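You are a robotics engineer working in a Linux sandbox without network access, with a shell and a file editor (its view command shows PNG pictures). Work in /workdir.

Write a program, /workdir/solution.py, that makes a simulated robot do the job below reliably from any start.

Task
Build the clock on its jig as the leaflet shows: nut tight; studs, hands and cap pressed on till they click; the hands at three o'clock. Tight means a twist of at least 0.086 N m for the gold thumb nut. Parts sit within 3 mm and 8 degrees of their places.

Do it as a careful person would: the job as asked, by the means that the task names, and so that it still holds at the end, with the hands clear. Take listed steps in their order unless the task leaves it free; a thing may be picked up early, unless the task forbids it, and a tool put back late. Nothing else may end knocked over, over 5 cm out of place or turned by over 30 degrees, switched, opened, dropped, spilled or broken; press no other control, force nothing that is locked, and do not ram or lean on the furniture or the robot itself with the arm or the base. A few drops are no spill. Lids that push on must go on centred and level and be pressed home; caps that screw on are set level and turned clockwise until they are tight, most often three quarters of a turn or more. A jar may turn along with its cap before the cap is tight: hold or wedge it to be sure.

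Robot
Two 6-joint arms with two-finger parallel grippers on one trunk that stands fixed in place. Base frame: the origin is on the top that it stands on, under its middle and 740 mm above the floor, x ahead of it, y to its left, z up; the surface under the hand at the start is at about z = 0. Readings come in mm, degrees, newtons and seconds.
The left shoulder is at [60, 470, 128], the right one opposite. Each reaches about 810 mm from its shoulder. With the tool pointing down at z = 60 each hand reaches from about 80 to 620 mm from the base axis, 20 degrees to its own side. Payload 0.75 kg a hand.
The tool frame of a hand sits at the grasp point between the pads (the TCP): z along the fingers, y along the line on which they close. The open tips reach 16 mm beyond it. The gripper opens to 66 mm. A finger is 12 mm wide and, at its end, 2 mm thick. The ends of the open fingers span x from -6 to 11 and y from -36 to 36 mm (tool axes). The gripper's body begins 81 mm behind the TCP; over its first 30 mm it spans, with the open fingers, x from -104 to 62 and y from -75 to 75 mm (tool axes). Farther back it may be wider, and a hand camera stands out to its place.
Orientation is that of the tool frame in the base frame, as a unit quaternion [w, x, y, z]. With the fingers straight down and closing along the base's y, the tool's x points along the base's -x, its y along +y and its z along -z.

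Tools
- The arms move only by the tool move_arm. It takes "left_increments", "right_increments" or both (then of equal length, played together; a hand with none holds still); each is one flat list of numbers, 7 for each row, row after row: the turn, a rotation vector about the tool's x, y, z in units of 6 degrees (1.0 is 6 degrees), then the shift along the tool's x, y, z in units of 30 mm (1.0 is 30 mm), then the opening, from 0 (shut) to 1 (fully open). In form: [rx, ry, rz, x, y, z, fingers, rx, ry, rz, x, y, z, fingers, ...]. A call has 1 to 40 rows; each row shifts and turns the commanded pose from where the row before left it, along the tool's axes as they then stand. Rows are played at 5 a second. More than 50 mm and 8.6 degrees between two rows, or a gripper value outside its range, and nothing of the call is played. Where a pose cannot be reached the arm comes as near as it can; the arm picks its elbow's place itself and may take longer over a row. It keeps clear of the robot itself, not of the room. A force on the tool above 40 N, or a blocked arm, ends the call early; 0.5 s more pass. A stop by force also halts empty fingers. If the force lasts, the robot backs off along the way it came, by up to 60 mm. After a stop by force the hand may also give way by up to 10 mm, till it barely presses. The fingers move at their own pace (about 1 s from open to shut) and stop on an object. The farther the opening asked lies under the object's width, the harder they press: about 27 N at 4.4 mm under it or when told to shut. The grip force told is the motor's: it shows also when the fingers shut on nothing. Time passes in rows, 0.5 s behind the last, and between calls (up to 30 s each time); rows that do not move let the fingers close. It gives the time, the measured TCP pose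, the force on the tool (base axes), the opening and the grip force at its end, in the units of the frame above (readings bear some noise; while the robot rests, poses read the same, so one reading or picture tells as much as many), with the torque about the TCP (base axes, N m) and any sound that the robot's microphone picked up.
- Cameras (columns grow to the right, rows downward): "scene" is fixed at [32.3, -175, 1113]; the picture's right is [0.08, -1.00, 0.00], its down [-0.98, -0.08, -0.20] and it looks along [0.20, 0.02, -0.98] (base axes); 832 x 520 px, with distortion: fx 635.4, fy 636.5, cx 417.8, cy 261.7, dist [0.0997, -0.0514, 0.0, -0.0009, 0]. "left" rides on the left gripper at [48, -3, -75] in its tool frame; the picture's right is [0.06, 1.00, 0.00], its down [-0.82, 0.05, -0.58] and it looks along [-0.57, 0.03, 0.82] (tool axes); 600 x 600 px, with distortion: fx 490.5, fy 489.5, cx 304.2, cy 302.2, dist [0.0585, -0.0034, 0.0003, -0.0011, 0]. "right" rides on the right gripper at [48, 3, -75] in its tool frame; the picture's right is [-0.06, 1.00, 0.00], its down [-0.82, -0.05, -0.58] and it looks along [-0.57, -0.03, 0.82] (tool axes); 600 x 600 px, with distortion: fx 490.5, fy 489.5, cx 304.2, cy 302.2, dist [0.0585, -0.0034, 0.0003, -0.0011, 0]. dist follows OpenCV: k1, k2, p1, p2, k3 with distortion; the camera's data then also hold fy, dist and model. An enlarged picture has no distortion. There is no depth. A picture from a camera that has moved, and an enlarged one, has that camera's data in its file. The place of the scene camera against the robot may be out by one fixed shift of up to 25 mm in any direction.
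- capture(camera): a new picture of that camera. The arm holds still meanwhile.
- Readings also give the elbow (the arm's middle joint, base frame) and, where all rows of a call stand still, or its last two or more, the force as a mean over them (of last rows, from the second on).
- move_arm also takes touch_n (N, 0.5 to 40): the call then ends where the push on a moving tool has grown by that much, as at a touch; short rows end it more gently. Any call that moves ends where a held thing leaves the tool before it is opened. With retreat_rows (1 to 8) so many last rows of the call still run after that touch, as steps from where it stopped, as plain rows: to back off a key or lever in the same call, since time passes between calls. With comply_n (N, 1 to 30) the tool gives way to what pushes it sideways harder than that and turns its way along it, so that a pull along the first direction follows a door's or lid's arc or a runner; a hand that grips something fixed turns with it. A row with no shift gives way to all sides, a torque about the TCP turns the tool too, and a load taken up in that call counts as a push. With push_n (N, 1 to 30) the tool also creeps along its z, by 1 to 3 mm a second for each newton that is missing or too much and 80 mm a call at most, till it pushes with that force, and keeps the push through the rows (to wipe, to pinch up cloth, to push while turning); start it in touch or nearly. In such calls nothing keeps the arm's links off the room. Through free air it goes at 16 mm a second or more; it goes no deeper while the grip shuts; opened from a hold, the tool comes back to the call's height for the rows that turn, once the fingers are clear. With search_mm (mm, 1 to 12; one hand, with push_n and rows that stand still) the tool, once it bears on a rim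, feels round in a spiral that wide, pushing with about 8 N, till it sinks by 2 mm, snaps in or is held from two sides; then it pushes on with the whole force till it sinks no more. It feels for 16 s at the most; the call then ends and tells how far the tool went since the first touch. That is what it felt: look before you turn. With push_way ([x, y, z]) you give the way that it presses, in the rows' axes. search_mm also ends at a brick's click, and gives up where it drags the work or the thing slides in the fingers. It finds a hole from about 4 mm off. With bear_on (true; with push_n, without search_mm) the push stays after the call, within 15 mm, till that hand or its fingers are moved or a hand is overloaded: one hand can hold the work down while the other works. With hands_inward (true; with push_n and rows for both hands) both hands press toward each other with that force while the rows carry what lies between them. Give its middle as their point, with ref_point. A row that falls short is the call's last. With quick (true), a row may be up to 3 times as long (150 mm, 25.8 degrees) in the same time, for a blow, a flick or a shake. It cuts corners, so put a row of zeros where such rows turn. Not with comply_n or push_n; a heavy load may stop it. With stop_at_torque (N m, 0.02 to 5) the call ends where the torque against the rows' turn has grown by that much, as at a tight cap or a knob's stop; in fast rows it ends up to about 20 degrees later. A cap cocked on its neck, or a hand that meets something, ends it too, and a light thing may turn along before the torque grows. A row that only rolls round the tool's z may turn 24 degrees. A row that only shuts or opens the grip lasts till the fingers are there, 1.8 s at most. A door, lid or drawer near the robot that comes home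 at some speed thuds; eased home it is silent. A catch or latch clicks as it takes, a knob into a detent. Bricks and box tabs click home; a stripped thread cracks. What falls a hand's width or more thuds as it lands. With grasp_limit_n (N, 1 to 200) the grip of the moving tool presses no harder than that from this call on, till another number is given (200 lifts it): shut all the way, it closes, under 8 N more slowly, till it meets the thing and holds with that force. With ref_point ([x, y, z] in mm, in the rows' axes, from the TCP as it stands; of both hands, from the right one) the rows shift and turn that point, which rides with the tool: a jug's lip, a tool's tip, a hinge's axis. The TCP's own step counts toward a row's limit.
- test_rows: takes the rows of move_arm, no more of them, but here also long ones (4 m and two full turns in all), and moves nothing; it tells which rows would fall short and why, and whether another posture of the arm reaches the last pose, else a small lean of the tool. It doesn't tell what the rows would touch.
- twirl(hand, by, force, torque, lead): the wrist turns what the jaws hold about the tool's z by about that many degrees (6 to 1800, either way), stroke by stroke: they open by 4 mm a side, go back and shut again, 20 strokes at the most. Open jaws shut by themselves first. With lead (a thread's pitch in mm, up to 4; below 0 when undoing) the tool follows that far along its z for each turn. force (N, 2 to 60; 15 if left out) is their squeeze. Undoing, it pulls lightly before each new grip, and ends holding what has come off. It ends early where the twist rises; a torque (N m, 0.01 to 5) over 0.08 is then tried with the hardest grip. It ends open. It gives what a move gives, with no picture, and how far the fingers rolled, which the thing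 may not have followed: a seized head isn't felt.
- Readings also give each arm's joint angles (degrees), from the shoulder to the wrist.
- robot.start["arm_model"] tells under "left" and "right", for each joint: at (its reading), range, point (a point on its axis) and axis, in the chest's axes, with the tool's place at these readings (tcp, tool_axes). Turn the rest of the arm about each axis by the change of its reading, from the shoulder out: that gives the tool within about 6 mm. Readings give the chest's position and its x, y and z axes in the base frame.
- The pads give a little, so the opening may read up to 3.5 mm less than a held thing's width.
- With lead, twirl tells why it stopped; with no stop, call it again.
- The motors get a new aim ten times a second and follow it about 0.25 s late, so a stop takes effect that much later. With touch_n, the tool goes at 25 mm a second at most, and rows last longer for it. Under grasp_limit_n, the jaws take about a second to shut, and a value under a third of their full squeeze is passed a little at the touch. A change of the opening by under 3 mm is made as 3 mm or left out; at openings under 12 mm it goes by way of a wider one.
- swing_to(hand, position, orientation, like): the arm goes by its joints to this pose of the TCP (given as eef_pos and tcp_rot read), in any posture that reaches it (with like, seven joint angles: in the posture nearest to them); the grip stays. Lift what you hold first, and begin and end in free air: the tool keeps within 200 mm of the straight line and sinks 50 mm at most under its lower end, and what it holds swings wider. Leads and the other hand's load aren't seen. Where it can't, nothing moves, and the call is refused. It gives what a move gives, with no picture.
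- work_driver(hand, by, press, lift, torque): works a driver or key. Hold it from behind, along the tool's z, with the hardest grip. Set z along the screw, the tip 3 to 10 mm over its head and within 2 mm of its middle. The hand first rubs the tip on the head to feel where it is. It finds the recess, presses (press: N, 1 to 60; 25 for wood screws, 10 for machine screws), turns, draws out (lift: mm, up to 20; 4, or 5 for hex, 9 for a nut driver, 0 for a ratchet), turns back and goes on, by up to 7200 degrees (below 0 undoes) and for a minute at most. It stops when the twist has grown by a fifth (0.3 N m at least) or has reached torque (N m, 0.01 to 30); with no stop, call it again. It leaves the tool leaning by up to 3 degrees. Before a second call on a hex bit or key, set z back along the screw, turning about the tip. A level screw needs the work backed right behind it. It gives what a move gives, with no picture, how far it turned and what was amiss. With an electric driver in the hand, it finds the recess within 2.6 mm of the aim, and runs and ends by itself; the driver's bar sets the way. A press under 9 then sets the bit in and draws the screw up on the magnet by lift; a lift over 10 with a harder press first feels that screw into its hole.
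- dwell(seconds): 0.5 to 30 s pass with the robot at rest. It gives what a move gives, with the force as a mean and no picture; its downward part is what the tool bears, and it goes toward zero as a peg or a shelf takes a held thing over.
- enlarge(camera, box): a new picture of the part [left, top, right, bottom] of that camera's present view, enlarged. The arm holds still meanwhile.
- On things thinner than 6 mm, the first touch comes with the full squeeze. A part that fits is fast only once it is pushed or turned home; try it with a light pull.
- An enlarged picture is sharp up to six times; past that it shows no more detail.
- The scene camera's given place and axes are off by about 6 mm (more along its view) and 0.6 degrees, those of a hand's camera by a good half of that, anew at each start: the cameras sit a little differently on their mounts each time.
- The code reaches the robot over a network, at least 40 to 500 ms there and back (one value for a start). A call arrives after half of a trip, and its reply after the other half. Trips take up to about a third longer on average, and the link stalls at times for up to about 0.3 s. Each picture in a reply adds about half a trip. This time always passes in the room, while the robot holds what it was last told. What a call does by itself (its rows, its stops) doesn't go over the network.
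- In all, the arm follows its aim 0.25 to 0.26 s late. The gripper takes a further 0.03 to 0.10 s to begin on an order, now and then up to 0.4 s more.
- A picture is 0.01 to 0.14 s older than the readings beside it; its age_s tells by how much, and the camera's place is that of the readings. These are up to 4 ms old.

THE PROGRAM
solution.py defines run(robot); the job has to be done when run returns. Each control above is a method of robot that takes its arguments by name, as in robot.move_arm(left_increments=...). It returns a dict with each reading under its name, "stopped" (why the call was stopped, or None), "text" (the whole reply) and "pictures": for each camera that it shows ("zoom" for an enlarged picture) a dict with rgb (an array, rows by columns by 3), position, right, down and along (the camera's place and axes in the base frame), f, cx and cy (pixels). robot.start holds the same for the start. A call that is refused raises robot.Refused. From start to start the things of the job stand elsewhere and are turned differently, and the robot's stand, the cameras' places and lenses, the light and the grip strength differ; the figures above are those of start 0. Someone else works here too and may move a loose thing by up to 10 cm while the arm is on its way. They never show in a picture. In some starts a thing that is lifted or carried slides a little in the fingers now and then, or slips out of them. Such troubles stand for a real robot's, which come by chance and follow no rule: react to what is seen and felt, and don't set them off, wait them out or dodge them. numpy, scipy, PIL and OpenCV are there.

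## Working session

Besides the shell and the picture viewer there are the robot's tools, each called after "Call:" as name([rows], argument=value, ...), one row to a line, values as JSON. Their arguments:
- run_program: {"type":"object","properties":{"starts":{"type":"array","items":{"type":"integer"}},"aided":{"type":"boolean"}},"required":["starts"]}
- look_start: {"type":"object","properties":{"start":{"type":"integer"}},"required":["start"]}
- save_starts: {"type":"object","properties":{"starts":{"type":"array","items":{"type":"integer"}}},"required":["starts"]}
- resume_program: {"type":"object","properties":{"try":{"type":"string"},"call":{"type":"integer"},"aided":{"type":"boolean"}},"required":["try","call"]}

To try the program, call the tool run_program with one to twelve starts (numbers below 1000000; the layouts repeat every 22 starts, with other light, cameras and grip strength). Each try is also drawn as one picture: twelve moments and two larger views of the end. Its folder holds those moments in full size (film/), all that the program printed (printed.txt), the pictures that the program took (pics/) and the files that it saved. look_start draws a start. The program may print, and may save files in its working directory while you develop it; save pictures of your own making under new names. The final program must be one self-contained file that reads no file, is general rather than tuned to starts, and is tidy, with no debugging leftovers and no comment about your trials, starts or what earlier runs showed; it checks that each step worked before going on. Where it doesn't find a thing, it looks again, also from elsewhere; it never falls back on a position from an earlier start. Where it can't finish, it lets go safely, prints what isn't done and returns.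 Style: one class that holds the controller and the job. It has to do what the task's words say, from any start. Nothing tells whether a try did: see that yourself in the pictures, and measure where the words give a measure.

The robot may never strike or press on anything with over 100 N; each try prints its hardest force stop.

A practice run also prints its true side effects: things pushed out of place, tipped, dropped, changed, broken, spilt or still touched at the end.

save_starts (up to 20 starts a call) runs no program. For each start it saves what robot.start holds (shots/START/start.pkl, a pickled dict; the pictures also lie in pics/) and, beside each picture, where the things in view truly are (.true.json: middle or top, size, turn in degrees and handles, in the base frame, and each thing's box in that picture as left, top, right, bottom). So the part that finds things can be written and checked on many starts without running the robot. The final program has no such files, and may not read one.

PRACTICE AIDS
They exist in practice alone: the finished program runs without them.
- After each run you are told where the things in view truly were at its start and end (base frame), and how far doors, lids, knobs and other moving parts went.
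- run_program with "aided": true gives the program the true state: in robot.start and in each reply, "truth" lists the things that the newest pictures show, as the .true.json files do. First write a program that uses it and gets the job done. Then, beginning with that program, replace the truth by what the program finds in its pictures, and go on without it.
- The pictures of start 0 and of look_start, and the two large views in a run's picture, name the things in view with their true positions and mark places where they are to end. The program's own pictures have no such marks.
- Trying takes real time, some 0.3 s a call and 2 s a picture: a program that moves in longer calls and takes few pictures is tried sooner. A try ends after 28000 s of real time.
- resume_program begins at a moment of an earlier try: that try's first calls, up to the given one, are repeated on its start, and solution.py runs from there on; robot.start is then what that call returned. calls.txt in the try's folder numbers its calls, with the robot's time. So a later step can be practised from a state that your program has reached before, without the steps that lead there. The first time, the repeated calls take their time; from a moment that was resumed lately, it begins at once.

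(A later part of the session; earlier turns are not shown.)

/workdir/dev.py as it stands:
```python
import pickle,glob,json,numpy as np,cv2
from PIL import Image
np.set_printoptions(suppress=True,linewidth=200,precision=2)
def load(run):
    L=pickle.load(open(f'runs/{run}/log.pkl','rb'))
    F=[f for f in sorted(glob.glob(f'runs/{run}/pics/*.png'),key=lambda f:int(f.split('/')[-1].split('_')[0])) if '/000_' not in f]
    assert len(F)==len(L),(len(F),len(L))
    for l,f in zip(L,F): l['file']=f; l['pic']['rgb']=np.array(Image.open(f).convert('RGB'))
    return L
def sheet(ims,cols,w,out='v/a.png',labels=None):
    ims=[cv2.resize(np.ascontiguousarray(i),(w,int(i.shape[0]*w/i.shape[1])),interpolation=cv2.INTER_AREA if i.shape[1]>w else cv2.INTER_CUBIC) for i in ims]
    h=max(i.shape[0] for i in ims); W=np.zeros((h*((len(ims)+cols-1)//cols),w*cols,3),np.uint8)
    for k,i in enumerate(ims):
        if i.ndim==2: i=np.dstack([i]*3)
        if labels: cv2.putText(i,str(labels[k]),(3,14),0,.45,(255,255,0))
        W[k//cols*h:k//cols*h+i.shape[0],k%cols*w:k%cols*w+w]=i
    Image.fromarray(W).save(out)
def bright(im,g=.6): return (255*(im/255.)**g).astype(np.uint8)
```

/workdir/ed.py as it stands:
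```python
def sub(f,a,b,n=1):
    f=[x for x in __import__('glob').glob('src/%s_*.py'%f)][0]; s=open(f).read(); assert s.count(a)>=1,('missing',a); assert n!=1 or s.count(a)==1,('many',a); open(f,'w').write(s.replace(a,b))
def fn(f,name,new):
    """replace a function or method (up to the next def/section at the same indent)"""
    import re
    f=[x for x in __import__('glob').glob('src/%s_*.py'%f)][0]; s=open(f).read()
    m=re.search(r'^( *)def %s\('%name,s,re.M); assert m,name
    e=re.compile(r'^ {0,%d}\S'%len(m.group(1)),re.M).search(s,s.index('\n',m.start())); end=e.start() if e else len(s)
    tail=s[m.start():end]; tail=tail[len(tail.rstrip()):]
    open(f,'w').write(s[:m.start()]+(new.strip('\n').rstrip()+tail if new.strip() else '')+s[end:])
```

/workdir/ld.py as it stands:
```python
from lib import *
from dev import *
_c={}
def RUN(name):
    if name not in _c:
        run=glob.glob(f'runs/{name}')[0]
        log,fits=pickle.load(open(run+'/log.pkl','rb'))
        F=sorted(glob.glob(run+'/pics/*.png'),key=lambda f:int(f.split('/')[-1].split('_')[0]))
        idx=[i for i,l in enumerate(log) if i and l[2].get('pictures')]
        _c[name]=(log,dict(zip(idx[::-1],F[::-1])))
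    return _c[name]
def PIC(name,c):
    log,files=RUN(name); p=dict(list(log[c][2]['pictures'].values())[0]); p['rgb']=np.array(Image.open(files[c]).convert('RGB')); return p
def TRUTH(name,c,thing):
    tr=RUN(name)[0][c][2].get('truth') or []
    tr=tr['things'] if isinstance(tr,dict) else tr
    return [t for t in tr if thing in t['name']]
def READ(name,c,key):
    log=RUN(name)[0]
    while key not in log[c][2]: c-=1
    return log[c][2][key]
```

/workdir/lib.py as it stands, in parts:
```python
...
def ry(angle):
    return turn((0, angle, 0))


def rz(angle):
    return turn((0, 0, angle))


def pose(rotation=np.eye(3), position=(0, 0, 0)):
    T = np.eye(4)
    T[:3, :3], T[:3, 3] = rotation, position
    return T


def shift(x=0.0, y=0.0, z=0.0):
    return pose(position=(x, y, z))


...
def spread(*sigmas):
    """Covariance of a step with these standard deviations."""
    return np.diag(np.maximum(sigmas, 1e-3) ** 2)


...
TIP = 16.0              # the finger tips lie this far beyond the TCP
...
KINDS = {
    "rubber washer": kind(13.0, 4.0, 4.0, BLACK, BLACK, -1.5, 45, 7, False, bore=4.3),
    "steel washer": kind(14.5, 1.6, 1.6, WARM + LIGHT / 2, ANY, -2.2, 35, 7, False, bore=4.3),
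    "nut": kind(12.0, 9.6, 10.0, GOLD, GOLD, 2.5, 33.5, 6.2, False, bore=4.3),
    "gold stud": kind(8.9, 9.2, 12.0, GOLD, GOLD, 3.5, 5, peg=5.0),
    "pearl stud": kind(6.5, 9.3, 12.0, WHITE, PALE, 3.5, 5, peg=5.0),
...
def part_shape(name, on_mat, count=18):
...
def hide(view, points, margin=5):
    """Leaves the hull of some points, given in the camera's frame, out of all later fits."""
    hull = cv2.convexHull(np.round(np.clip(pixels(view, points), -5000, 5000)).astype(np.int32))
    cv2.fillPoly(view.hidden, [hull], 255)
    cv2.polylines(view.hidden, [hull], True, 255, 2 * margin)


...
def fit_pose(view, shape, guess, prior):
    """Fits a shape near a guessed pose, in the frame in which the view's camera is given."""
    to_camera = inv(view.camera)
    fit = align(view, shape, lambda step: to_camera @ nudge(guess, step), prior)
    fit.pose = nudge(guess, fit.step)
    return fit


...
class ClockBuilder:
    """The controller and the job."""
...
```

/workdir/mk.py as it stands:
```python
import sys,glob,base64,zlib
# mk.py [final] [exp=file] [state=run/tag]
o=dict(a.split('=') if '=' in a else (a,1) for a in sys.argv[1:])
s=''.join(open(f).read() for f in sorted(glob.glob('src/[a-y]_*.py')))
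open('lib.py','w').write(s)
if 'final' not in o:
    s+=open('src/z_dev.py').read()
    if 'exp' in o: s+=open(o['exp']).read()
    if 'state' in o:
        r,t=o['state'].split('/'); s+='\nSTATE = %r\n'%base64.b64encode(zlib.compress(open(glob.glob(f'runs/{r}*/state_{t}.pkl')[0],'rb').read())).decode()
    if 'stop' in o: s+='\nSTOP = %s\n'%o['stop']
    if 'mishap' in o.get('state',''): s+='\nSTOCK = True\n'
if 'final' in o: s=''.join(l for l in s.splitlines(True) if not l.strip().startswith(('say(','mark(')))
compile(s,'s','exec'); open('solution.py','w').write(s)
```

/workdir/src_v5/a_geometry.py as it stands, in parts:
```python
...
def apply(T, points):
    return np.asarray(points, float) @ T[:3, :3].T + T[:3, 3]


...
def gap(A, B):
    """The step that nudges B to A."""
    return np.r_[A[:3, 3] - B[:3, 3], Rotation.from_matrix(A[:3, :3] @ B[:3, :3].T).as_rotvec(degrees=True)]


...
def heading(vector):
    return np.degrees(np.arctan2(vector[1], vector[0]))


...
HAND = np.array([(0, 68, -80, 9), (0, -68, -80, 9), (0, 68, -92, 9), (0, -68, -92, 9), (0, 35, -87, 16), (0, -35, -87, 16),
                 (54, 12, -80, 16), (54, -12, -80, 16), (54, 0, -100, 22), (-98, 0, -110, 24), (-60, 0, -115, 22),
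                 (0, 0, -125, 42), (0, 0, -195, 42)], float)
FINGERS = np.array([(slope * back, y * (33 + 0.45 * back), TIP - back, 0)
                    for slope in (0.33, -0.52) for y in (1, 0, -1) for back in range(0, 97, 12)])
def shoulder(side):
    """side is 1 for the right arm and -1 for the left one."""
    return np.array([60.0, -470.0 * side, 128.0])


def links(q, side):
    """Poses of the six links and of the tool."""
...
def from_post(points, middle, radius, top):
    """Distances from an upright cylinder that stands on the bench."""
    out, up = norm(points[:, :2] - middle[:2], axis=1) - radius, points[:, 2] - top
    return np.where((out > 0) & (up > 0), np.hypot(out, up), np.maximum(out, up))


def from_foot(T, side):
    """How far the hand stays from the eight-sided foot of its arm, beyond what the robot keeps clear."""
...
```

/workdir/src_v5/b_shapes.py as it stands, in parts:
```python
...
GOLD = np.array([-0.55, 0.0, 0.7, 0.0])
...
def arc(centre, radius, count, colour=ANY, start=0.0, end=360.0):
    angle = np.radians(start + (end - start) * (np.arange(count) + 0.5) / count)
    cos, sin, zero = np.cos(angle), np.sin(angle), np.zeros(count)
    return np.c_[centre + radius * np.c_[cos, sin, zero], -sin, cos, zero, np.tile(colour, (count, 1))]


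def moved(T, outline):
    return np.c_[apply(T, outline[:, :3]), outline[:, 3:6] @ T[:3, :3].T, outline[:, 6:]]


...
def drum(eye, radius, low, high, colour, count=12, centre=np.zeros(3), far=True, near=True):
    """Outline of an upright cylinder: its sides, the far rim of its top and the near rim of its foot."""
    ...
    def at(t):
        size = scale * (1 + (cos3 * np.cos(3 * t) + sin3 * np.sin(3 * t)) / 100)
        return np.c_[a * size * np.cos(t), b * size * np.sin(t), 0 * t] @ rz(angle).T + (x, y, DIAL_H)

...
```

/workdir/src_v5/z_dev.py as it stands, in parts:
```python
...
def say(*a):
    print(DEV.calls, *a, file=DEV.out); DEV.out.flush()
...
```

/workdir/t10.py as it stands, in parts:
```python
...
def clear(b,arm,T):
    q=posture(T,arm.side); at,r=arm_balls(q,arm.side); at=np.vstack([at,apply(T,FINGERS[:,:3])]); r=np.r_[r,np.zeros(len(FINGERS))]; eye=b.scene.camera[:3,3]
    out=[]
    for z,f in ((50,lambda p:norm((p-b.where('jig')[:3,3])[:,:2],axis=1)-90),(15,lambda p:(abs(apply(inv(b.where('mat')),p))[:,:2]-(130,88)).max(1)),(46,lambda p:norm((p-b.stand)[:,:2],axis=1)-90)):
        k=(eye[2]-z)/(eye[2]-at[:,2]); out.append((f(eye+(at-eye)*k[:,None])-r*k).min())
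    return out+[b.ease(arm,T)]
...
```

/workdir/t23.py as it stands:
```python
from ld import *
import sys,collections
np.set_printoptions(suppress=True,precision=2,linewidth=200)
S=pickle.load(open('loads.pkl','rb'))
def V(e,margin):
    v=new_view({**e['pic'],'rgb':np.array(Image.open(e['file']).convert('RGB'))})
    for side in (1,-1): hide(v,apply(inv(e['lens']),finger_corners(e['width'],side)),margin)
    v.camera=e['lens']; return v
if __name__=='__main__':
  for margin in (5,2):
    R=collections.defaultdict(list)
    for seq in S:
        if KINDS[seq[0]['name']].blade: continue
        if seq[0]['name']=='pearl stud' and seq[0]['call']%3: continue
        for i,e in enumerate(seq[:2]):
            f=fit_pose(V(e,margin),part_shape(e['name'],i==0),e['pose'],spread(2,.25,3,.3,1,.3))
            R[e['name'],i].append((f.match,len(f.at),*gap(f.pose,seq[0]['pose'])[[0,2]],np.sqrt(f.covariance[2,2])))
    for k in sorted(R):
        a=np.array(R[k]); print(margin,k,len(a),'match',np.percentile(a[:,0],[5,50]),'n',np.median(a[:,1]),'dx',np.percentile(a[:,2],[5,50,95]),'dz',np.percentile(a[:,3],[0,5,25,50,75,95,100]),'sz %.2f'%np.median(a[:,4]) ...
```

```bash
cd /workdir && cat > t24.py <<'E'
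from ld import *
import ld,re,sys
np.set_printoptions(suppress=True,precision=1,linewidth=250)
def terms(T,side=1):
    balls = np.vstack([HAND, FINGERS]); at = apply(T, balls[:, :3])
    x, y = abs(at - shoulder(side))[:, :2].T
    beside = np.max([x, y, (x + y) / np.sqrt(2)], 0) - 116 + 0.4 * np.maximum(30 - at[:, 2], 0)
    d=np.maximum(beside, at[:, 2] - 92)-balls[:,3]; p=from_post(at, shoulder(side), 75, 160) - balls[:, 3]
    n=len(HAND); i=np.argmin(d[:n])
    return 'hand%d %.1f (beside %.1f top %.1f) fing %.1f post %.1f'%(i,d[i],beside[i]-balls[i,3],at[i,2]-92-balls[i,3],d[n:].min(),p.min())
rows=[]
for d in sorted(glob.glob('runs/04[02]_*')+glob.glob('runs/038_*')):
    log,_=RUN(d[5:]); T=[]
    for l in open(d+'/out.txt'):
        m=re.match(r'(\d+) plan ([a-z ]+) \[(.*)\]',l)
        if m: plan=m.group(3).split(); T=[]
        m=re.match(r'(\d+) \d+s (travel/take|take/fit_part) r',l)
        if m: T.append(log[int(m.group(1))][2]['dev'])
        m=re.match(r'(\d+) +grip',l)
        if m and T and from_foot(T[-1]['command'],1)<11:
            r=[gap(links(t['q'],1)[-1],t['command']) for t in T]
            rows.append((from_foot(T[-1]['command'],1),'%s %s %s %s %s jump %s'%(d[5:],m.group(1),plan[:3],T[-1]['command'][:3,3].round(),terms(T[-1]['command']),(r[-1]-r[0])[:3])))
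    ld._c.clear()
for r in sorted(rows): print(r[1])
E
python3 t24.py
```

```text
040_start84 372 ['12.5', '0.', '9.'] [ 202. -416.   28.] hand6 0.3 (beside -29.0 top 0.3) fing 4.0 post 4.0 jump [-0.8  0.1  0.6]
042_start104 383 ['11.3', '0.', '-7.6'] [ 219. -445.   28.] hand7 0.8 (beside -27.8 top 0.8) fing 3.6 post 16.0 jump [-1.4  0.1 -1.6]
042_start104 355 ['13.1', '0.', '-7.6'] [ 222. -399.   28.] hand7 1.0 (beside -5.1 top 1.0) fing 4.2 post 38.7 jump [ 1.4 -0.3 -0.9]
040_start84 395 ['12.9', '0.', '19.3'] [ 211. -462.   29.] hand7 1.4 (beside -26.7 top 1.4) fing 3.9 post 5.1 jump [-0.3 -0.3 -1.6]
040_start77 356 ['11.6', '0.', '31.2'] [ 208. -423.   29.] hand6 2.0 (beside -35.1 top 2.0) fing 8.8 post 8.5 jump [-0.3 -0.3 -0.2]
038_start45 582 ['11.6', '0.', '6.5'] [ 216. -488.   28.] hand6 2.2 (beside -28.7 top 2.2) fing 4.5 post 12.1 jump [ 1.  -0.3 -1.3]
040_start77 379 ['12.1', '0.', '13.8'] [ 215. -471.   30.] hand6 2.4 (beside -30.9 top 2.4) fing 3.8 post 9.0 jump [ 1.3  0.8 -0.3]
042_start96 390 ['14.5', '0.', '32.7'] [ 214. -426.   29.] hand6 2.5 (beside -27.3 top 2.5) fing 10.2 post 16.1 jump [-0.5 -2.  -0.4]
042_start89 585 ['13.7', '0.', '6.3'] [ 221. -492.   30.] hand6 2.6 (beside -25.5 top 2.6) fing 6.5 post 15.7 jump [-5.1  0.7 -4.6]
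040_start78 527 ['11.6', '0.', '45.4'] [ 247. -452.   33.] hand6 3.2 (beside 3.2 top 1.8) fing 5.5 post 43.7 jump [ 1.7  2.9 -1.4]
038_start52 383 ['13.6', '0.', '28.9'] [ 218. -427.   30.] hand6 3.2 (beside -25.2 top 3.2) fing 17.1 post 17.7 jump [-3.7 -1.2 -4.3]
040_start68 598 ['10.9', '10.', '23.2'] [ 218. -500.   29.] hand6 9.4 (beside -15.6 top 9.4) fing 3.2 post 29.7 jump [ 0.1 -0.2 -0.1]
040_start69 606 ['15.1', '0.', '44.4'] [ 246. -453.   28.] hand6 6.3 (beside 6.3 top -0.8) fing 3.3 post 45.1 jump [ 0.1  0.6 -1. ]
038_start52 576 ['13.5', '0.', '8.2'] [ 212. -475.   30.] hand6 3.3 (beside -32.5 top 3.3) fing 7.2 post 6.3 jump [-1.  -2.5 -0.9]
040_start69 384 ['11.', '0.', '64.1'] [ 249. -501.   28.] hand0 6.4 (beside 2.2 top 6.4) fing 3.3 post 34.3 jump [-0.7  0.2 -0.9]
040_start85 599 ['-12.5', '30.', '8.4'] [ 185. -441.   30.] hand7 18.3 (beside -9.9 top 18.3) fing 3.5 post 31.8 jump [-1.4 -0.2  0. ]
038_start44 618 ['19.5', '10.', '-18.2'] [ 221. -480.   25.] hand7 3.5 (beside -14.7 top 3.5) fing 17.3 post 26.5 jump [ 0.  -0.5 -1.4]
042_start96 587 ['13.', '0.', '7.8'] [ 214. -476.   30.] hand6 3.8 (beside -30.5 top 3.8) fing 8.6 post 8.1 jump [ 0.4  1.7 -0.6]
042_start102 332 ['15.6', '0.', '27.3'] [ 241. -463.   32.] hand6 3.8 (beside -5.4 top 3.8) fing 17.8 post 35.1 jump [ 0.3 -0.9 -2.8]
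040_start71 396 ['11.4', '0.', '40.4'] [ 242. -451.   30.] hand6 4.4 (beside 4.4 top 4.2) fing 3.8 post 45.1 jump [-1.   0.6 -0.2]
038_start48 386 ['16.4', '10.', '27.2'] [ 208. -439.   26.] hand6 3.8 (beside -28.3 top 3.8) fing 11.3 post 14.9 jump [-0.3 -1.5 -1.1]
038_start64 463 ['10.7', '0.', '1.1'] [ 225. -372.   31.] hand7 4.2 (beside 4.2 top 1.9) fing 21.8 post 46.7 jump [ 0.5  0.1 -0.8]
040_start85 344 ['12.1', '0.', '-5.4'] [ 223. -456.   31.] hand7 4.2 (beside -21.8 top 4.2) fing 6.5 post 18.4 jump [-0.4  2.  -1.5]
040_start71 588 ['13.3', '0.', '33.5'] [ 238. -496.   31.] hand6 5.9 (beside -1.3 top 5.9) fing 4.3 post 34.7 jump [ 0.  0. -1.]
042_start95 361 ['22.2', '10.', '30.7'] [ 208. -381.   25.] hand6 4.5 (beside 0.6 top 4.5) fing 36.0 post 40.0 jump [ 0.9  0.  -0.6]
038_start48 574 ['15.3', '10.', '-0.8'] [ 201. -493.   27.] hand6 5.4 (beside -33.9 top 5.4) fing 4.8 post 6.5 jump [-0.5 -1.2 -0.2]
038_start48 362 ['16.7', '10.', '51.6'] [ 211. -387.   27.] hand6 4.8 (beside -10.6 top 4.8) fing 16.5 post 37.1 jump [-0.1  0.1 -0.3]
042_start105 398 ['11.1', '10.', '32.7'] [ 194. -423.   25.] hand6 5.1 (beside -37.5 top 5.1) fing 4.9 post 9.5 jump [0.6 2.4 5.1]
042_start102 579 ['12.5', '10.', '1.3'] [ 194. -463.   30.] hand6 10.3 (beside -34.5 top 10.3) fing 5.7 post 4.9 jump [ 1.  -0.7 -0.2]
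040_start85 541 ['14.5', '0.', '-13.9'] [ 230. -414.   31.] hand7 6.5 (beside -5.4 top 6.5) fing 5.2 post 39.8 jump [ 2.1 -0.3  0.6]
042_start104 329 ['14.3', '0.', '65.6'] [ 256. -496.   29.] hand0 12.8 (beside 12.8 top 8.5) fing 5.3 post 40.7 jump [-0.5 -1.  -0.6]
042_start88 384 ['22.', '10.', '2.6'] [ 210. -374.   27.] hand7 5.3 (beside 2.3 top 5.3) fing 14.9 post 44.4 jump [-0.7 -1.6 -2.1]
042_start92 393 ['16.1', '10.', '27.8'] [ 215. -438.   28.] hand6 5.4 (beside -22.2 top 5.4) fing 15.3 post 21.0 jump [-4.6 -1.7 -3.2]
040_start78 334 ['16.8', '10.', '49.5'] [ 248. -499.   28.] hand6 16.0 (beside 16.0 top 6.0) fing 5.4 post 40.9 jump [ 0.3  0.9 -0.3]
042_start88 407 ['20.9', '10.', '0.6'] [ 215. -425.   27.] hand7 5.4 (beside -19.3 top 5.4) fing 17.5 post 26.5 jump [-1.2  0.8 -2.1]
042_start92 361 ['15.7', '10.', '52.1'] [ 218. -382.   28.] hand6 5.5 (beside -4.0 top 5.5) fing 22.2 post 43.7 jump [-5.4 -2.4 -2.7]
038_start51 352 ['22.3', '10.', '26.3'] [ 209. -379.   27.] hand6 5.6 (beside 3.7 top 5.6) fing 37.8 post 41.3 jump [-0.4 -1.3 -2.2]
038_start48 525 ['15.6', '0.', '38.8'] [ 250. -446.   29.] hand6 5.7 (beside 5.7 top -0.9) fing 9.4 post 46.7 jump [ 1.7 -0.7 -0.3]
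038_start47 329 ['15.8', '0.', '34.8'] [ 250. -502.   29.] hand6 5.7 (beside 5.7 top 0.8) fing 9.5 post 44.6 jump [ 0.5 -0.1 -0.5]
040_start86 481 ['10.4', '0.', '1.4'] [ 227. -371.   31.] hand7 5.7 (beside 5.7 top 1.9) fing 23.4 post 48.3 jump [ 0.2  0.7 -1.2]
042_start95 386 ['20.9', '10.', '18.4'] [ 209. -431.   27.] hand6 5.8 (beside -25.7 top 5.8) fing 17.3 post 21.0 jump [-3.2  0.1 -1.1]
038_start51 326 ['19.', '0.', '-46.'] [ 248. -480.   27.] hand7 8.9 (beside 8.9 top -2.3) fing 5.9 post 45.3 jump [ 0.9  0.2 -1.1]
038_start51 376 ['20.9', '10.', '18.2'] [ 210. -429.   27.] hand6 6.0 (beside -24.8 top 6.0) fing 18.1 post 22.2 jump [-4.3 -2.5 -2.1]
042_start88 602 ['20.3', '10.', '-5.9'] [ 221. -477.   27.] hand7 6.0 (beside -14.7 top 6.0) fing 25.0 post 24.9 jump [1.3 0.1 0. ]
040_start78 382 ['16.5', '10.', '-0.9'] [ 205. -454.   28.] hand7 6.0 (beside -30.9 top 6.0) fing 9.2 post 8.6 jump [-1.1 -0.9 -0.7]
038_start46 590 ['19.7', '10.', '18.3'] [ 218. -499.   28.] hand6 8.0 (beside -15.8 top 8.0) fing 6.1 post 28.4 jump [ 2.  -1.5 -3. ]
038_start47 513 ['15.7', '0.', '45.'] [ 247. -454.   30.] hand6 7.5 (beside 7.5 top 2.0) fing 6.1 post 44.4 jump [ 0.2  0.3 -1. ]
038_start54 381 ['14.1', '10.', '13.1'] [ 194. -404.   28.] hand6 6.1 (beside -19.6 top 6.1) fing 11.0 post 14.9 jump [ 1.  -0.6 -0.2]
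038_start44 382 ['20.2', '10.', '2.1'] [ 214. -377.   28.] hand7 6.1 (beside 2.7 top 6.1) fing 17.7 post 45.4 jump [-3.8 -1.4 -2.7]
038_start54 328 ['22.4', '10.', '22.7'] [ 238. -454.   28.] hand6 6.2 (beside 2.2 top 6.2) fing 31.7 post 44.0 jump [-1.2 -1.5 -1.7]
042_start98 376 ['13.6', '10.', '13.1'] [ 196. -406.   28.] hand6 6.2 (beside -19.4 top 6.2) fing 11.0 post 15.4 jump [0.4 1.2 0.3]
040_start69 406 ['22.5', '10.', '18.8'] [ 199. -411.   26.] hand6 6.2 (beside -22.0 top 6.2) fing 10.0 post 18.1 jump [0.  1.7 0.5]
040_start69 433 ['20.9', '10.', '15.8'] [ 203. -458.   26.] hand7 6.3 (beside -24.2 top 6.3) fing 9.6 post 10.8 jump [ 0.8 -1.4 -0.2]
042_start92 604 ['14.4', '10.', '-0.2'] [ 206. -494.   29.] hand6 6.4 (beside -30.3 top 6.4) fing 7.0 post 10.4 jump [-4.8  0.  -4.2]
038_start54 358 ['12.3', '10.', '12.2'] [ 195. -354.   28.] hand7 6.4 (beside 4.2 top 6.4) fing 17.2 post 45.2 jump [ 0.5  0.8 -0.4]
040_start78 360 ['17.2', '10.', '9.6'] [ 203. -401.   28.] hand7 6.6 (beside -24.4 top 6.6) fing 17.9 post 22.9 jump [ 0.8 -0.5 -0.5]
042_start95 329 ['18.', '0.', '-46.'] [ 252. -481.   30.] hand7 10.6 (beside 10.6 top -1.1) fing 6.6 post 47.6 jump [-4.2  0.6 -2.8]
042_start105 650 ['10.', '10.', '4.2'] [ 204. -476.   27.] hand6 6.7 (beside -29.8 top 6.7) fing 9.3 post 10.1 jump [-3.4  0.1 -4.1]
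038_start44 407 ['18.6', '10.', '0.1'] [ 224. -427.   29.] hand7 6.8 (beside -12.8 top 6.8) fing 22.1 post 32.4 jump [-6.2 -1.4 -3.8]
038_start53 574 ['20.4', '10.', '-15.9'] [ 239. -467.   28.] hand7 6.8 (beside 3.5 top 6.8) fing 27.4 post 44.5 jump [ 1.5 -0.  -0.1]
042_start98 354 ['11.9', '10.', '12.'] [ 197. -356.   28.] hand7 6.8 (beside 4.0 top 6.8) fing 18.5 post 45.0 jump [ 0.1  0.1 -2.1]
040_start68 360 ['22.5', '10.', '18.7'] [ 210. -401.   27.] hand6 6.9 (beside -6.6 top 6.9) fing 23.7 post 32.2 jump [ 0.6  1.2 -0.9]
042_start105 373 ['12.5', '10.', '7.'] [ 192. -375.   27.] hand6 6.9 (beside 2.8 top 6.9) fing 10.6 post 30.3 jump [-0.5  0.4 -0.6]
042_start95 611 ['20.4', '10.', '3.'] [ 206. -483.   27.] hand6 6.9 (beside -26.3 top 6.9) fing 10.7 post 14.0 jump [-0.4 -2.2 -0.3]
038_start51 579 ['20.4', '10.', '3.1'] [ 204. -482.   27.] hand6 7.0 (beside -28.2 top 7.0) fing 8.8 post 12.2 jump [ 1.8  1.  -0.6]
042_start89 363 ['22.5', '10.', '19.3'] [ 219. -393.   26.] hand6 7.1 (beside 4.8 top 7.1) fing 36.5 post 45.8 jump [-0.9 -0.7 -0.4]
040_start68 382 ['20.8', '10.', '21.1'] [ 215. -449.   28.] hand6 7.2 (beside -19.2 top 7.2) fing 20.2 post 23.5 jump [1.5 0.6 0.3]
040_start86 338 ['16.1', '10.', '61.3'] [ 249. -510.   30.] hand0 7.4 (beside 7.4 top 6.1) fing 7.3 post 38.9 jump [ 0.3  0.4 -1. ]
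040_start84 529 ['24.3', '0.', '47.1'] [ 244. -407.   28.] hand6 7.5 (beside 7.5 top 0.8) fing 25.2 post 52.2 jump [ 1.4  0.5 -0.2]
042_start102 529 ['23.8', '0.', '-27.9'] [ 241. -420.   29.] hand7 10.3 (beside 10.3 top 1.8) fing 7.6 post 41.1 jump [ 1.3  0.4 -1. ]
040_start77 499 ['24.9', '0.', '25.2'] [ 252. -415.   30.] hand6 7.7 (beside 7.7 top 2.6) fing 49.0 post 51.7 jump [ 0.3  0.6 -0.8]
038_start47 375 ['21.', '10.', '12.7'] [ 203. -459.   28.] hand6 7.7 (beside -30.3 top 7.7) fing 11.1 post 10.7 jump [-0.4 -0.7  0.1]
038_start47 352 ['22.5', '10.', '19.5'] [ 199. -412.   28.] hand6 7.7 (beside -23.6 top 7.7) fing 8.9 post 16.9 jump [ 1.  -0.2 -1.1]
038_start46 370 ['22.5', '10.', '18.1'] [ 208. -400.   28.] hand6 7.8 (beside -7.2 top 7.8) fing 23.0 post 30.6 jump [-0.6 -0.5 -1.1]
038_start64 562 ['9.2', '30.', '24.4'] [ 208. -521.   26.] hand6 14.7 (beside 4.1 top 14.7) fing 7.8 post 49.5 jump [-0.4  0.2  2.5]
040_start87 593 ['19.7', '10.', '10.3'] [ 216. -477.   29.] hand6 8.1 (beside -20.0 top 8.1) fing 8.4 post 21.0 jump [ 1.2 -0.1 -1.2]
038_start46 393 ['20.8', '10.', '20.3'] [ 215. -449.   29.] hand6 8.1 (beside -19.9 top 8.1) fing 20.8 post 22.7 jump [ 0.7 -0.4 -1.2]
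040_start72 596 ['19.1', '10.', '6.9'] [ 201. -468.   30.] hand6 9.8 (beside -32.1 top 9.8) fing 9.0 post 8.1 jump [ 1.  -0.6 -0.5]
042_start104 586 ['13.9', '10.', '19.1'] [ 213. -491.   28.] hand7 8.4 (beside -14.1 top 8.4) fing 8.2 post 23.2 jump [ 0.2 -0.4  0.1]
038_start46 537 ['24.2', '0.', '20.1'] [ 257. -446.   33.] hand6 8.3 (beside 8.3 top 3.6) fing 43.9 post 47.2 jump [ 3.4  2.3 -4. ]
040_start69 632 ['20.', '10.', '7.9'] [ 201. -362.   29.] hand7 8.4 (beside 4.0 top 8.4) fing 18.3 post 45.3 jump [-4.7 -4.2 -4. ]
040_start81 532 ['24.2', '0.', '28.4'] [ 253. -431.   30.] hand6 8.4 (beside 8.4 top 2.8) fing 41.0 post 49.8 jump [0.2 0.5 0.7]
038_start45 360 ['22.5', '10.', '19.2'] [ 217. -395.   27.] hand6 8.5 (beside 2.6 top 8.5) fing 34.1 post 43.9 jump [ 0.3 -0.3 -3.9]
042_start97 588 ['20.4', '10.', '16.5'] [ 237. -463.   31.] hand7 8.6 (beside 6.9 top 8.6) fing 31.5 post 42.0 jump [ 1.5  0.7 -2.4]
040_start78 499 ['24.1', '0.', '55.8'] [ 245. -401.   31.] hand6 8.6 (beside 8.6 top 0.1) fing 17.2 post 52.8 jump [ 0.8 -0.6 -1.2]
042_start102 381 ['20.8', '10.', '20.4'] [ 199. -414.   28.] hand6 8.6 (beside -19.0 top 8.6) fing 11.5 post 21.2 jump [ 1.1  0.2 -0.8]
038_start53 385 ['23.3', '0.', '54.6'] [ 244. -417.   29.] hand6 8.6 (beside 8.6 top -1.4) fing 12.9 post 50.3 jump [ 1.6 -0.9 -0.5]
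040_start69 654 ['15.4', '30.', '29.3'] [ 211. -503.   24.] hand6 11.9 (beside 6.7 top 11.9) fing 8.6 post 50.2 jump [ 1.2  0.9 -1.4]
038_start45 383 ['20.8', '10.', '19.5'] [ 219. -441.   27.] hand6 8.6 (beside -12.0 top 8.6) fing 27.4 post 31.7 jump [ 0.   0.1 -0.9]
040_start71 371 ['24.4', '0.', '42.1'] [ 248. -403.   33.] hand6 8.7 (beside 8.7 top 6.0) fing 33.4 post 55.8 jump [-0.2  1.8 -2.7]
042_start98 330 ['22.1', '10.', '34.9'] [ 238. -453.   30.] hand6 8.7 (beside 4.0 top 8.7) fing 17.1 post 45.2 jump [ 1.1 -0.  -0.4]
038_start64 485 ['22.5', '10.', '21.5'] [ 235. -418.   29.] hand6 8.8 (beside 0.8 top 8.8) fing 41.9 post 48.6 jump [-0.1 -1.2 -0.2]
042_start89 387 ['20.8', '10.', '19.5'] [ 222. -441.   28.] hand6 8.8 (beside -9.0 top 8.8) fing 30.5 post 34.8 jump [-4.   0.3 -2.3]
040_start81 359 ['22.5', '10.', '18.3'] [ 204. -387.   28.] hand7 8.9 (beside -11.0 top 8.9) fing 30.0 post 35.7 jump [-1.1 -0.7  0.2]
038_start48 503 ['25.', '0.', '20.3'] [ 256. -398.   29.] hand6 8.9 (beside 8.9 top -2.3) fing 46.8 post 53.1 jump [ 0.6  0.3 -0.6]
042_start97 384 ['23.4', '0.', '55.'] [ 245. -417.   29.] hand6 8.9 (beside 8.9 top -1.9) fing 11.8 post 49.8 jump [ 1.3  1.1 -1.2]
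040_start72 392 ['21.', '10.', '21.2'] [ 206. -418.   29.] hand6 8.9 (beside -22.8 top 8.9) fing 15.0 post 22.2 jump [ 1.2 -0.4  0.4]
040_start84 553 ['24.2', '0.', '21.4'] [ 255. -455.   28.] hand6 9.0 (beside 9.0 top 0.8) fing 34.3 post 48.6 jump [-0.7 -0.1 -1.3]
038_start47 534 ['16.2', '10.', '8.2'] [ 196. -365.   29.] hand7 9.0 (beside -0.8 top 9.0) fing 15.3 post 40.4 jump [-0.5 -0.3 -1. ]
042_start92 552 ['16.7', '0.', '39.3'] [ 254. -446.   30.] hand6 9.1 (beside 9.1 top -0.9) fing 11.7 post 50.1 jump [-2.3 -1.1 -3.1]
038_start54 536 ['12.5', '0.', '170.8'] [ 237. -404.   36.] hand9 23.4 (beside -31.4 top 23.4) fing 9.1 post 9.7 jump [-5.1 -1.8 -6.3]
040_start87 392 ['21.', '10.', '39.9'] [ 221. -422.   30.] hand6 9.1 (beside -11.9 top 9.1) fing 13.0 post 33.7 jump [ 0.3 -0.2  0.1]
040_start86 588 ['-1.9', '30.', '24.3'] [ 210. -519.   25.] hand6 13.3 (beside 5.5 top 13.3) fing 9.3 post 51.2 jump [ 1.   1.6 -2.1]
040_start81 580 ['20.5', '10.', '16.'] [ 215. -483.   29.] hand7 9.5 (beside -10.3 top 9.5) fing 9.7 post 25.1 jump [ 0.9  0.1 -0.5]
040_start81 383 ['20.8', '10.', '21.6'] [ 211. -434.   29.] hand7 9.7 (beside -12.5 top 9.7) fing 21.2 post 23.6 jump [ 0.7 -1.  -1.1]
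040_start68 546 ['24.2', '0.', '20.7'] [ 257. -446.   29.] hand6 9.7 (beside 9.7 top 0.7) fing 44.0 post 48.8 jump [ 0.   0.3 -0.1]
040_start72 370 ['22.5', '10.', '19.1'] [ 212. -369.   29.] hand7 9.7 (beside 6.6 top 9.7) fing 45.5 post 50.6 jump [-0.2  0.7 -0.6]
042_start107 328 ['22.4', '10.', '21.8'] [ 222. -452.   30.] hand7 9.8 (beside -3.5 top 9.8) fing 29.9 post 33.0 jump [ 1.1 -1.  -0.9]
038_start54 581 ['17.9', '20.', '5.5'] [ 193. -458.   26.] hand6 9.8 (beside -26.6 top 9.8) fing 10.1 post 17.0 jump [ 0.9  0.4 -0.2]
042_start92 525 ['25.', '0.', '20.6'] [ 256. -397.   27.] hand6 9.8 (beside 9.8 top -3.9) fing 47.3 post 54.0 jump [ 0.7 -1.9  0.3]
040_start78 580 ['11.1', '30.', '23.1'] [ 205. -498.   22.] hand6 9.8 (beside -1.4 top 9.8) fing 10.1 post 41.2 jump [-0.4  0.1  1.2]
040_start86 504 ['22.5', '10.', '21.7'] [ 237. -419.   31.] hand6 9.9 (beside 2.0 top 9.9) fing 43.1 post 49.3 jump [-0.3 -1.6  0.3]
040_start81 509 ['25.', '0.', '21.5'] [ 247. -384.   30.] hand7 9.9 (beside 9.9 top 1.9) fing 48.2 post 55.7 jump [ 1.3 -0.4 -1.5]
040_start77 547 ['20.2', '10.', '4.2'] [ 202. -376.   29.] hand7 10.0 (beside -2.3 top 10.0) fing 20.2 post 40.1 jump [ 1.1  0.2 -0.5]
038_start51 531 ['24.2', '0.', '46.5'] [ 247. -428.   27.] hand6 10.0 (beside 10.0 top 0.5) fing 12.0 post 51.6 jump [ 1.4  0.2 -1. ]
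040_start77 576 ['13.9', '30.', '44.7'] [ 228. -512.   29.] hand0 21.4 (beside 21.4 top -2.3) fing 10.1 post 48.8 jump [ 0.2  0.9 -0.5]
042_start98 572 ['17.9', '20.', '5.9'] [ 194. -458.   27.] hand6 11.0 (beside -25.7 top 11.0) fing 10.2 post 18.0 jump [ 0.8 -0.  -1.2]
040_start86 388 ['18.4', '20.', '7.'] [ 201. -475.   27.] hand6 12.5 (beside -18.2 top 12.5) fing 10.3 post 22.8 jump [-0.1  0.5 -0. ]
040_start84 606 ['10.3', '20.', '31.1'] [ 223. -509.   28.] hand6 14.5 (beside 6.6 top 14.5) fing 10.4 post 50.7 jump [ 0.2  1.4 -1. ]
042_start95 524 ['24.9', '0.', '19.8'] [ 248. -381.   26.] hand7 10.7 (beside 10.7 top -1.1) fing 51.8 post 57.0 jump [-0.1  1.1 -2. ]
040_start87 547 ['24.2', '0.', '19.8'] [ 260. -422.   31.] hand6 10.7 (beside 10.7 top 0.8) fing 52.0 post 53.4 jump [ 0.2 -0.9 -0.3]
040_start84 583 ['20.', '10.', '6.3'] [ 194. -371.   31.] hand6 10.7 (beside 9.0 top 10.7) fing 11.0 post 35.6 jump [-1.3  0.1 -2. ]
038_start48 339 ['22.5', '10.', '19.8'] [ 248. -495.   27.] hand6 10.8 (beside 10.8 top 5.1) fing 22.3 post 54.5 jump [-0.2 -0.4 -0.4]
038_start64 321 ['20.9', '10.', '46.2'] [ 252. -512.   29.] hand0 22.8 (beside 22.8 top 5.5) fing 10.8 post 46.4 jump [ 1.6 -2.8 -2.1]
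040_start87 366 ['22.', '10.', '38.6'] [ 220. -372.   28.] hand6 10.8 (beside 10.8 top 7.1) fing 47.5 post 53.5 jump [-0.7 -0.7 -0.2]
042_start96 366 ['22.5', '10.', '19.5'] [ 217. -378.   30.] hand7 10.9 (beside 5.7 top 10.9) fing 46.4 post 52.6 jump [ 1.  -0.  -0.2]
038_start46 566 ['20.', '10.', '24.9'] [ 203. -353.   28.] hand7 10.9 (beside 10.9 top 7.9) fing 40.5 post 52.6 jump [ 0.3 -0.7 -0.6]
042_start98 523 ['21.7', '10.', '13.9'] [ 242. -408.   28.] hand7 10.9 (beside 10.9 top 7.8) fing 45.2 post 56.3 jump [ 0.1 -0.7 -1.8]
040_start68 523 ['25.', '0.', '18.4'] [ 252. -397.   28.] hand7 11.0 (beside 11.0 top 0.2) fing 44.4 post 53.4 jump [ 0.8  0.7 -0.6]
```

```bash
cd /workdir && cat > e.py <<'E'
from ed import *
fn('d','check_load','''
    def check_load(self, arm, view):
        """Finds how the held thing lies in the fingers, and leaves it out of the view."""
        def fitted(tipped, rolled, shifts, tilts, rolls):
            prior = spread(shifts, 0.25, shifts, 0.3, 0, 0.3) + np.outer(tilt, tilt) * tilts ** 2 + np.outer(spin, spin) * rolls ** 2
            fit = fit_pose(view, load.shape, pads @ pose(ry(tipped)) @ inv(pads) @ load.pose @ pose(rz(rolled)), prior)
            fit.match -= fit.surprise ** 2 / 2 / max(len(fit.at), 16)
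            return fit

        load, view.camera, pads = arm.load, arm.lens, shift(z=TIP - 3)
        tilt = np.r_[np.radians(np.cross((0, 1, 0), (load.pose - pads)[:3, 3])), 0, 1, 0]
        spin = np.r_[0, 0, 0, load.pose[:3, 2]] * load.turns
        if load.turns:
            slides = [(0, angle, 2.5, 6, 5) for angle in (0, 16, -16, 32, -32, 48, -48)]
        else:
            slides = [(angle, 0, 3, 7 if angle else 1.5, 0) for angle in (0, 12, -12, 28, -28)]
        best = still = fitted(0, 0, 0.35, 1, 1.5)
        for slide in slides:
            if best.match > (0.85 if slide is slides[0] else 0.7):
                break
            slid = fitted(*slide)
            if slid.match > max(still.match + 0.15, best.match + 0.08 * bool(slide[0]), 0.52):
                best = slid
        say('  load m%.2f' % still.match, still.step.round(1), 'm%.2f' % best.match, gap(best.pose, load.pose).round(1), slide[:2], 'SLID' * (best is not still))
        if best.match > 0.45:
            load.pose = best.pose
        for hull in load.hulls:
            hide(view, apply(inv(arm.lens) @ load.pose, hull))
        view.camera = view.mount(self.errors)
''')
E
python3 e.py && python3 mk.py && cat > t25.py <<'E'
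import lib,sys
from t23 import *
out=[]
lib.say=lambda *a: out.append(a)
me=SimpleNamespace(errors=None)
S=pickle.load(open(sys.argv[1],'rb'))
for seq in S:
    name=seq[0]['name']
    load=SimpleNamespace(pose=seq[0]['pose'].copy(),hulls=[],turns=bool(KINDS[name].blade))
    o=[]
    for i,e in enumerate(seq):
        load.shape=part_shape(name,i==0); v=V(e,5); v.mount=lambda x:None
        ClockBuilder.check_load(me,SimpleNamespace(load=load,lens=e['lens']),v)
        a=out[-1]
        if a[-1] or float(a[2][1:])<0.5: o.append('%d(%d) %s %s %s'%(e['call'],i,a[0][7:],a[2],a[3][[0,2,4,5]]))
    if o: print(seq[0]['run'],name,' | '.join(o),'=>',gap(load.pose,seq[0]['pose'])[[0,2,4,5]].round(1))
E
time python3 t25.py loads.pkl | tr -s ' ' | cut -c1-420
```

```text
040_start68 nut 168(1) m0.67 m0.84 [ -1.6 -1.8 -27.3 0. ] => [ -1.9 -1.7 -27.3 0. ]
040_start68 gold stud 386(1) m0.60 m0.87 [ -4. 0.8 -21.9 0. ] => [ -3.9 1.1 -21.9 -0. ]
040_start68 pearl stud 454(1) m0.72 m0.89 [ 0.5 0.9 -0. 0. ] => [ 0.4 0.9 -0.1 0. ]
040_start68 cap 700(0) m0.62 m0.81 [0.1 1.7 6.7 0. ] => [0.1 1.6 6.6 0. ]
040_start71 hour hand 611(0) m0.16 m0.85 [ 1.9 -0.5 -3.4 27.7] => [ 2. -0.7 -3.2 25.5]
040_start72 rubber washer 82(0) m0.81 m0.99 [0.2 1.6 0. 0. ] => [ 0.2 1.6 -0. 0. ]
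040_start77 nut 166(1) m0.62 m0.77 [ -2.3 -2.5 -34.2 0. ] => [ -2.4 -2.3 -34.2 0. ]
040_start78 pearl stud 456(2) m0.61 m0.76 [ 0.3 -0.7 0.1 -0. ] => [ 0.6 -0.6 0.4 0. ]
040_start78 hour hand 606(0) m0.00 m0.87 [ 3.8 0.2 -2.3 22.4] => [ 3.8 0.2 -2.5 22.5]
040_start79 steel washer 140(1) m0.67 m0.86 [ 0.7 -1.4 2.8 0. ] => [ 0.2 -1.1 4.9 0. ]
040_start81 nut 170(1) m0.70 m0.87 [-0.3 0.5 0.1 0. ] => [-0.4 0.8 0.4 0. ]
040_start81 pearl stud 584(1) m0.42 m0.96 [-0.6 3.5 -0.5 0. ] => [-0.3 3.7 -0.4 0. ]
040_start86 gold stud 344(2) m0.69 m0.98 [ -2.9 1.9 -12.1 -0. ] => [ -2.5 1.8 -12.4 -0. ]
040_start86 pearl stud 590(0) m0.68 m0.85 [ 2.3 -0.5 7.8 0. ] => [ 2.2 -0.5 7.1 0. ]
040_start86 minute hand 651(0) m0.66 m0.85 [ 0.9 -0.8 -0.8 -9.3] => [ 1. -0.9 -0.9 -9.4]
040_start87 hour hand 617(0) m0.00 m0.95 [ 2.5 0.3 -1. 22.9] => [ 2.4 0.2 -1.5 23. ]
042_start101 gold stud 308(1) m0.17 m0.82 [ 0.1 4.5 -0.2 -0. ] => [ 0.3 4.6 -0.3 -0. ]
042_start101 cap 754(0) m0.65 m0.95 [-0. 0.5 5.6 0. ] => [0. 0.4 5.6 0. ]
042_start102 gold stud 362(2) m0.69 m0.85 [ -2.4 1.6 -10.1 -0. ] => [ -2.4 1.6 -10.3 0. ]
042_start104 pearl stud 542(1) m0.76 m0.99 [ 0.2 2. -0.1 0. ] => [ 0.3 2. -0. -0. ]
042_start105 gold stud 336(1) m0.70 m0.99 [ -2.6 1.7 -11.3 -0. ] => [ -2.9 1.4 -11. -0. ]
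042_start105 gold stud 404(2) m0.67 m0.96 [ -2.4 1.4 -11.1 -0. ] => [ -2.4 1.4 -10.7 -0. ]
042_start105 minute hand 729(0) m0.51 m0.99 [-2.1 -0.4 -1.3 0. ] => [-2.1 -0.4 -1.3 0. ]
042_start105 minute hand 746(0) m0.24 m0.24 [-0.6 -0.4 -0.3 -0. ] => [-0.4 -0.5 -0.4 -0.7]
042_start107 gold stud 334(2) m0.70 m0.97 [ -3.5 2.5 -13.5 -0. ] => [ -3.1 2.8 -12.9 -0. ]
042_start107 gold stud 380(1) m0.37 m0.70 [ -3.1 5.1 -10.9 0. ] | 391(3) m0.75 m0.94 [ 0.7 -1.2 0.4 0. ] | 443(9) m0.65 m0.85 [ -2.1 -5.6 -40. -0. ] => [ -4.3 -2.2 -50.8 0.1]
042_start92 gold stud 340(1) m0.68 m0.99 [ -2.6 1.6 -11.4 0. ] => [ -2.5 1.7 -11.4 -0. ]
042_start92 gold stud 397(1) m0.63 m0.84 [ -2.1 0.8 -10.6 0. ] => [ -1.7 0.9 -10.4 -0. ]
042_start92 minute hand 679(2) m0.66 m0.81 [ 0.8 -2.1 -1.2 -0.5] => [ 0.7 -2.3 -1.4 -0.3]
042_start98 gold stud 334(1) m0.64 m0.81 [ -2.4 1.4 -10.5 0. ] => [ -2.4 1.5 -11. -0. ]
real	2m5.535s
user	2m2.230s
sys	0m3.059s
```

```bash
cd /workdir && cat > t26.py <<'E'
from t23 import *
def dome(eye, radius, base, height, colour, count):
    squash = pose(np.diag((1, 1, height / radius)), (0, 0, base))
    sight = apply(inv(squash), eye)
    facing = pose(rz(heading(sight)) @ ry(heading((sight[2], norm(sight[:2])))))
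    return moved(squash @ facing, arc(np.zeros(3), radius, count, colour, 90, 270))
def gold(foot):
    k=KINDS['gold stud']
    return lambda eye: np.vstack([dome(eye,k.radius,k.side,k.height-k.side,GOLD,24),arc((0,0,k.side),k.radius,24,GOLD,heading(eye)-90,heading(eye)+90)]+[drum(eye,k.radius,0,k.side,GOLD,18,far=False)]*foot)
if __name__=='__main__':
  R=collections.defaultdict(list)
  for seq in S:
    n=seq[0]['name']
    if n not in('gold stud','pearl stud','cap','nut') or n=='pearl stud' and seq[0]['call']%4: continue
    for i,e in enumerate(seq[:2]):
        v=V(e,1); P=seq[0]['pose']; c=apply(P,(0,0,9))
        tilt=np.r_[np.radians(np.cross((0,1,0),P[:3,3]-c)),0,1,0]
        for foot in (0,1) if n=='gold stud' else (1,):
            f=fit_pose(v,gold(foot) if n=='gold stud' else part_shape(n,i==0),P,spread(2,.25,2,.3,0,.3)+np.outer(tilt,tilt)*10**2)
            R[n,i,foot].append((f.match,len(f.at),*gap(f.pose,P)[[0,2,4]],np.sqrt(f.covariance[4,4])))
  for k in sorted(R):
    a=np.array(R[k]); print(k,len(a),'match',np.percentile(a[:,0],[0,5,50]),'n',np.median(a[:,1]),'dz',np.percentile(a[:,3],[5,50,95]),'tilt',np.percentile(a[:,4],[0,5,25,50,75,95,100]).round(1),'st %.2f'%np.median(a[:,5]))
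E
time python3 t26.py
```

```text
('cap', 0, 1) 23 match [0.76 0.78 0.84] n 35.0 dz [-1.21 -0.58  0.5 ] tilt [-8.1 -4.1 -2.  -1.6 -0.9  4.9  6. ] st 0.79
('cap', 1, 1) 23 match [0.95 0.95 1.  ] n 23.0 dz [-0.66 -0.15  0.31] tilt [-6.6 -0.5  0.4  0.8  1.   1.3  1.4] st 4.61
('gold stud', 0, 0) 96 match [0.86 0.92 1.  ] n 30.0 dz [-0.48 -0.1   0.27] tilt [-0.3  0.5  1.1  1.5  2.   2.8  3.3] st 2.03
('gold stud', 0, 1) 96 match [0.76 0.83 0.95] n 43.0 dz [0.01 0.42 0.75] tilt [-2.1 -0.2  0.2  0.3  0.5  0.8  1. ] st 0.58
('gold stud', 1, 0) 96 match [0.77 0.93 1.  ] n 30.0 dz [-0.51 -0.07  0.26] tilt [-2.5 -0.7 -0.   0.5  1.   1.4  2.9] st 2.06
('gold stud', 1, 1) 96 match [0.7  0.77 0.86] n 43.0 dz [-0.34  0.19  1.48] tilt [-12.  -10.5  -0.4  -0.1   0.2   0.7   1.2] st 0.65
('nut', 0, 1) 24 match [0.81 0.82 0.89] n 27.0 dz [0.11 0.64 0.91] tilt [-3.4 -2.  -0.5 -0.1  0.7  1.7  2.1] st 3.31
('nut', 1, 1) 24 match [0.64 0.69 0.75] n 27.5 dz [-0.15  0.5   1.07] tilt [-2.9 -2.4 -1.1 -0.2  1.2  2.1  2.3] st 3.64
('pearl stud', 0, 1) 42 match [0.71 0.87 0.95] n 21.5 dz [-0.48 -0.09  0.28] tilt [-0.6 -0.4  0.4  0.7  1.2  2.3  3.5] st 4.66
('pearl stud', 1, 1) 42 match [0.57 0.7  0.95] n 21.5 dz [-0.51 -0.08  0.54] tilt [-2.5 -1.1 -0.2  0.5  1.2  2.3  3.6] st 4.64
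real	1m3.490s
user	1m2.034s
sys	0m1.423s
```

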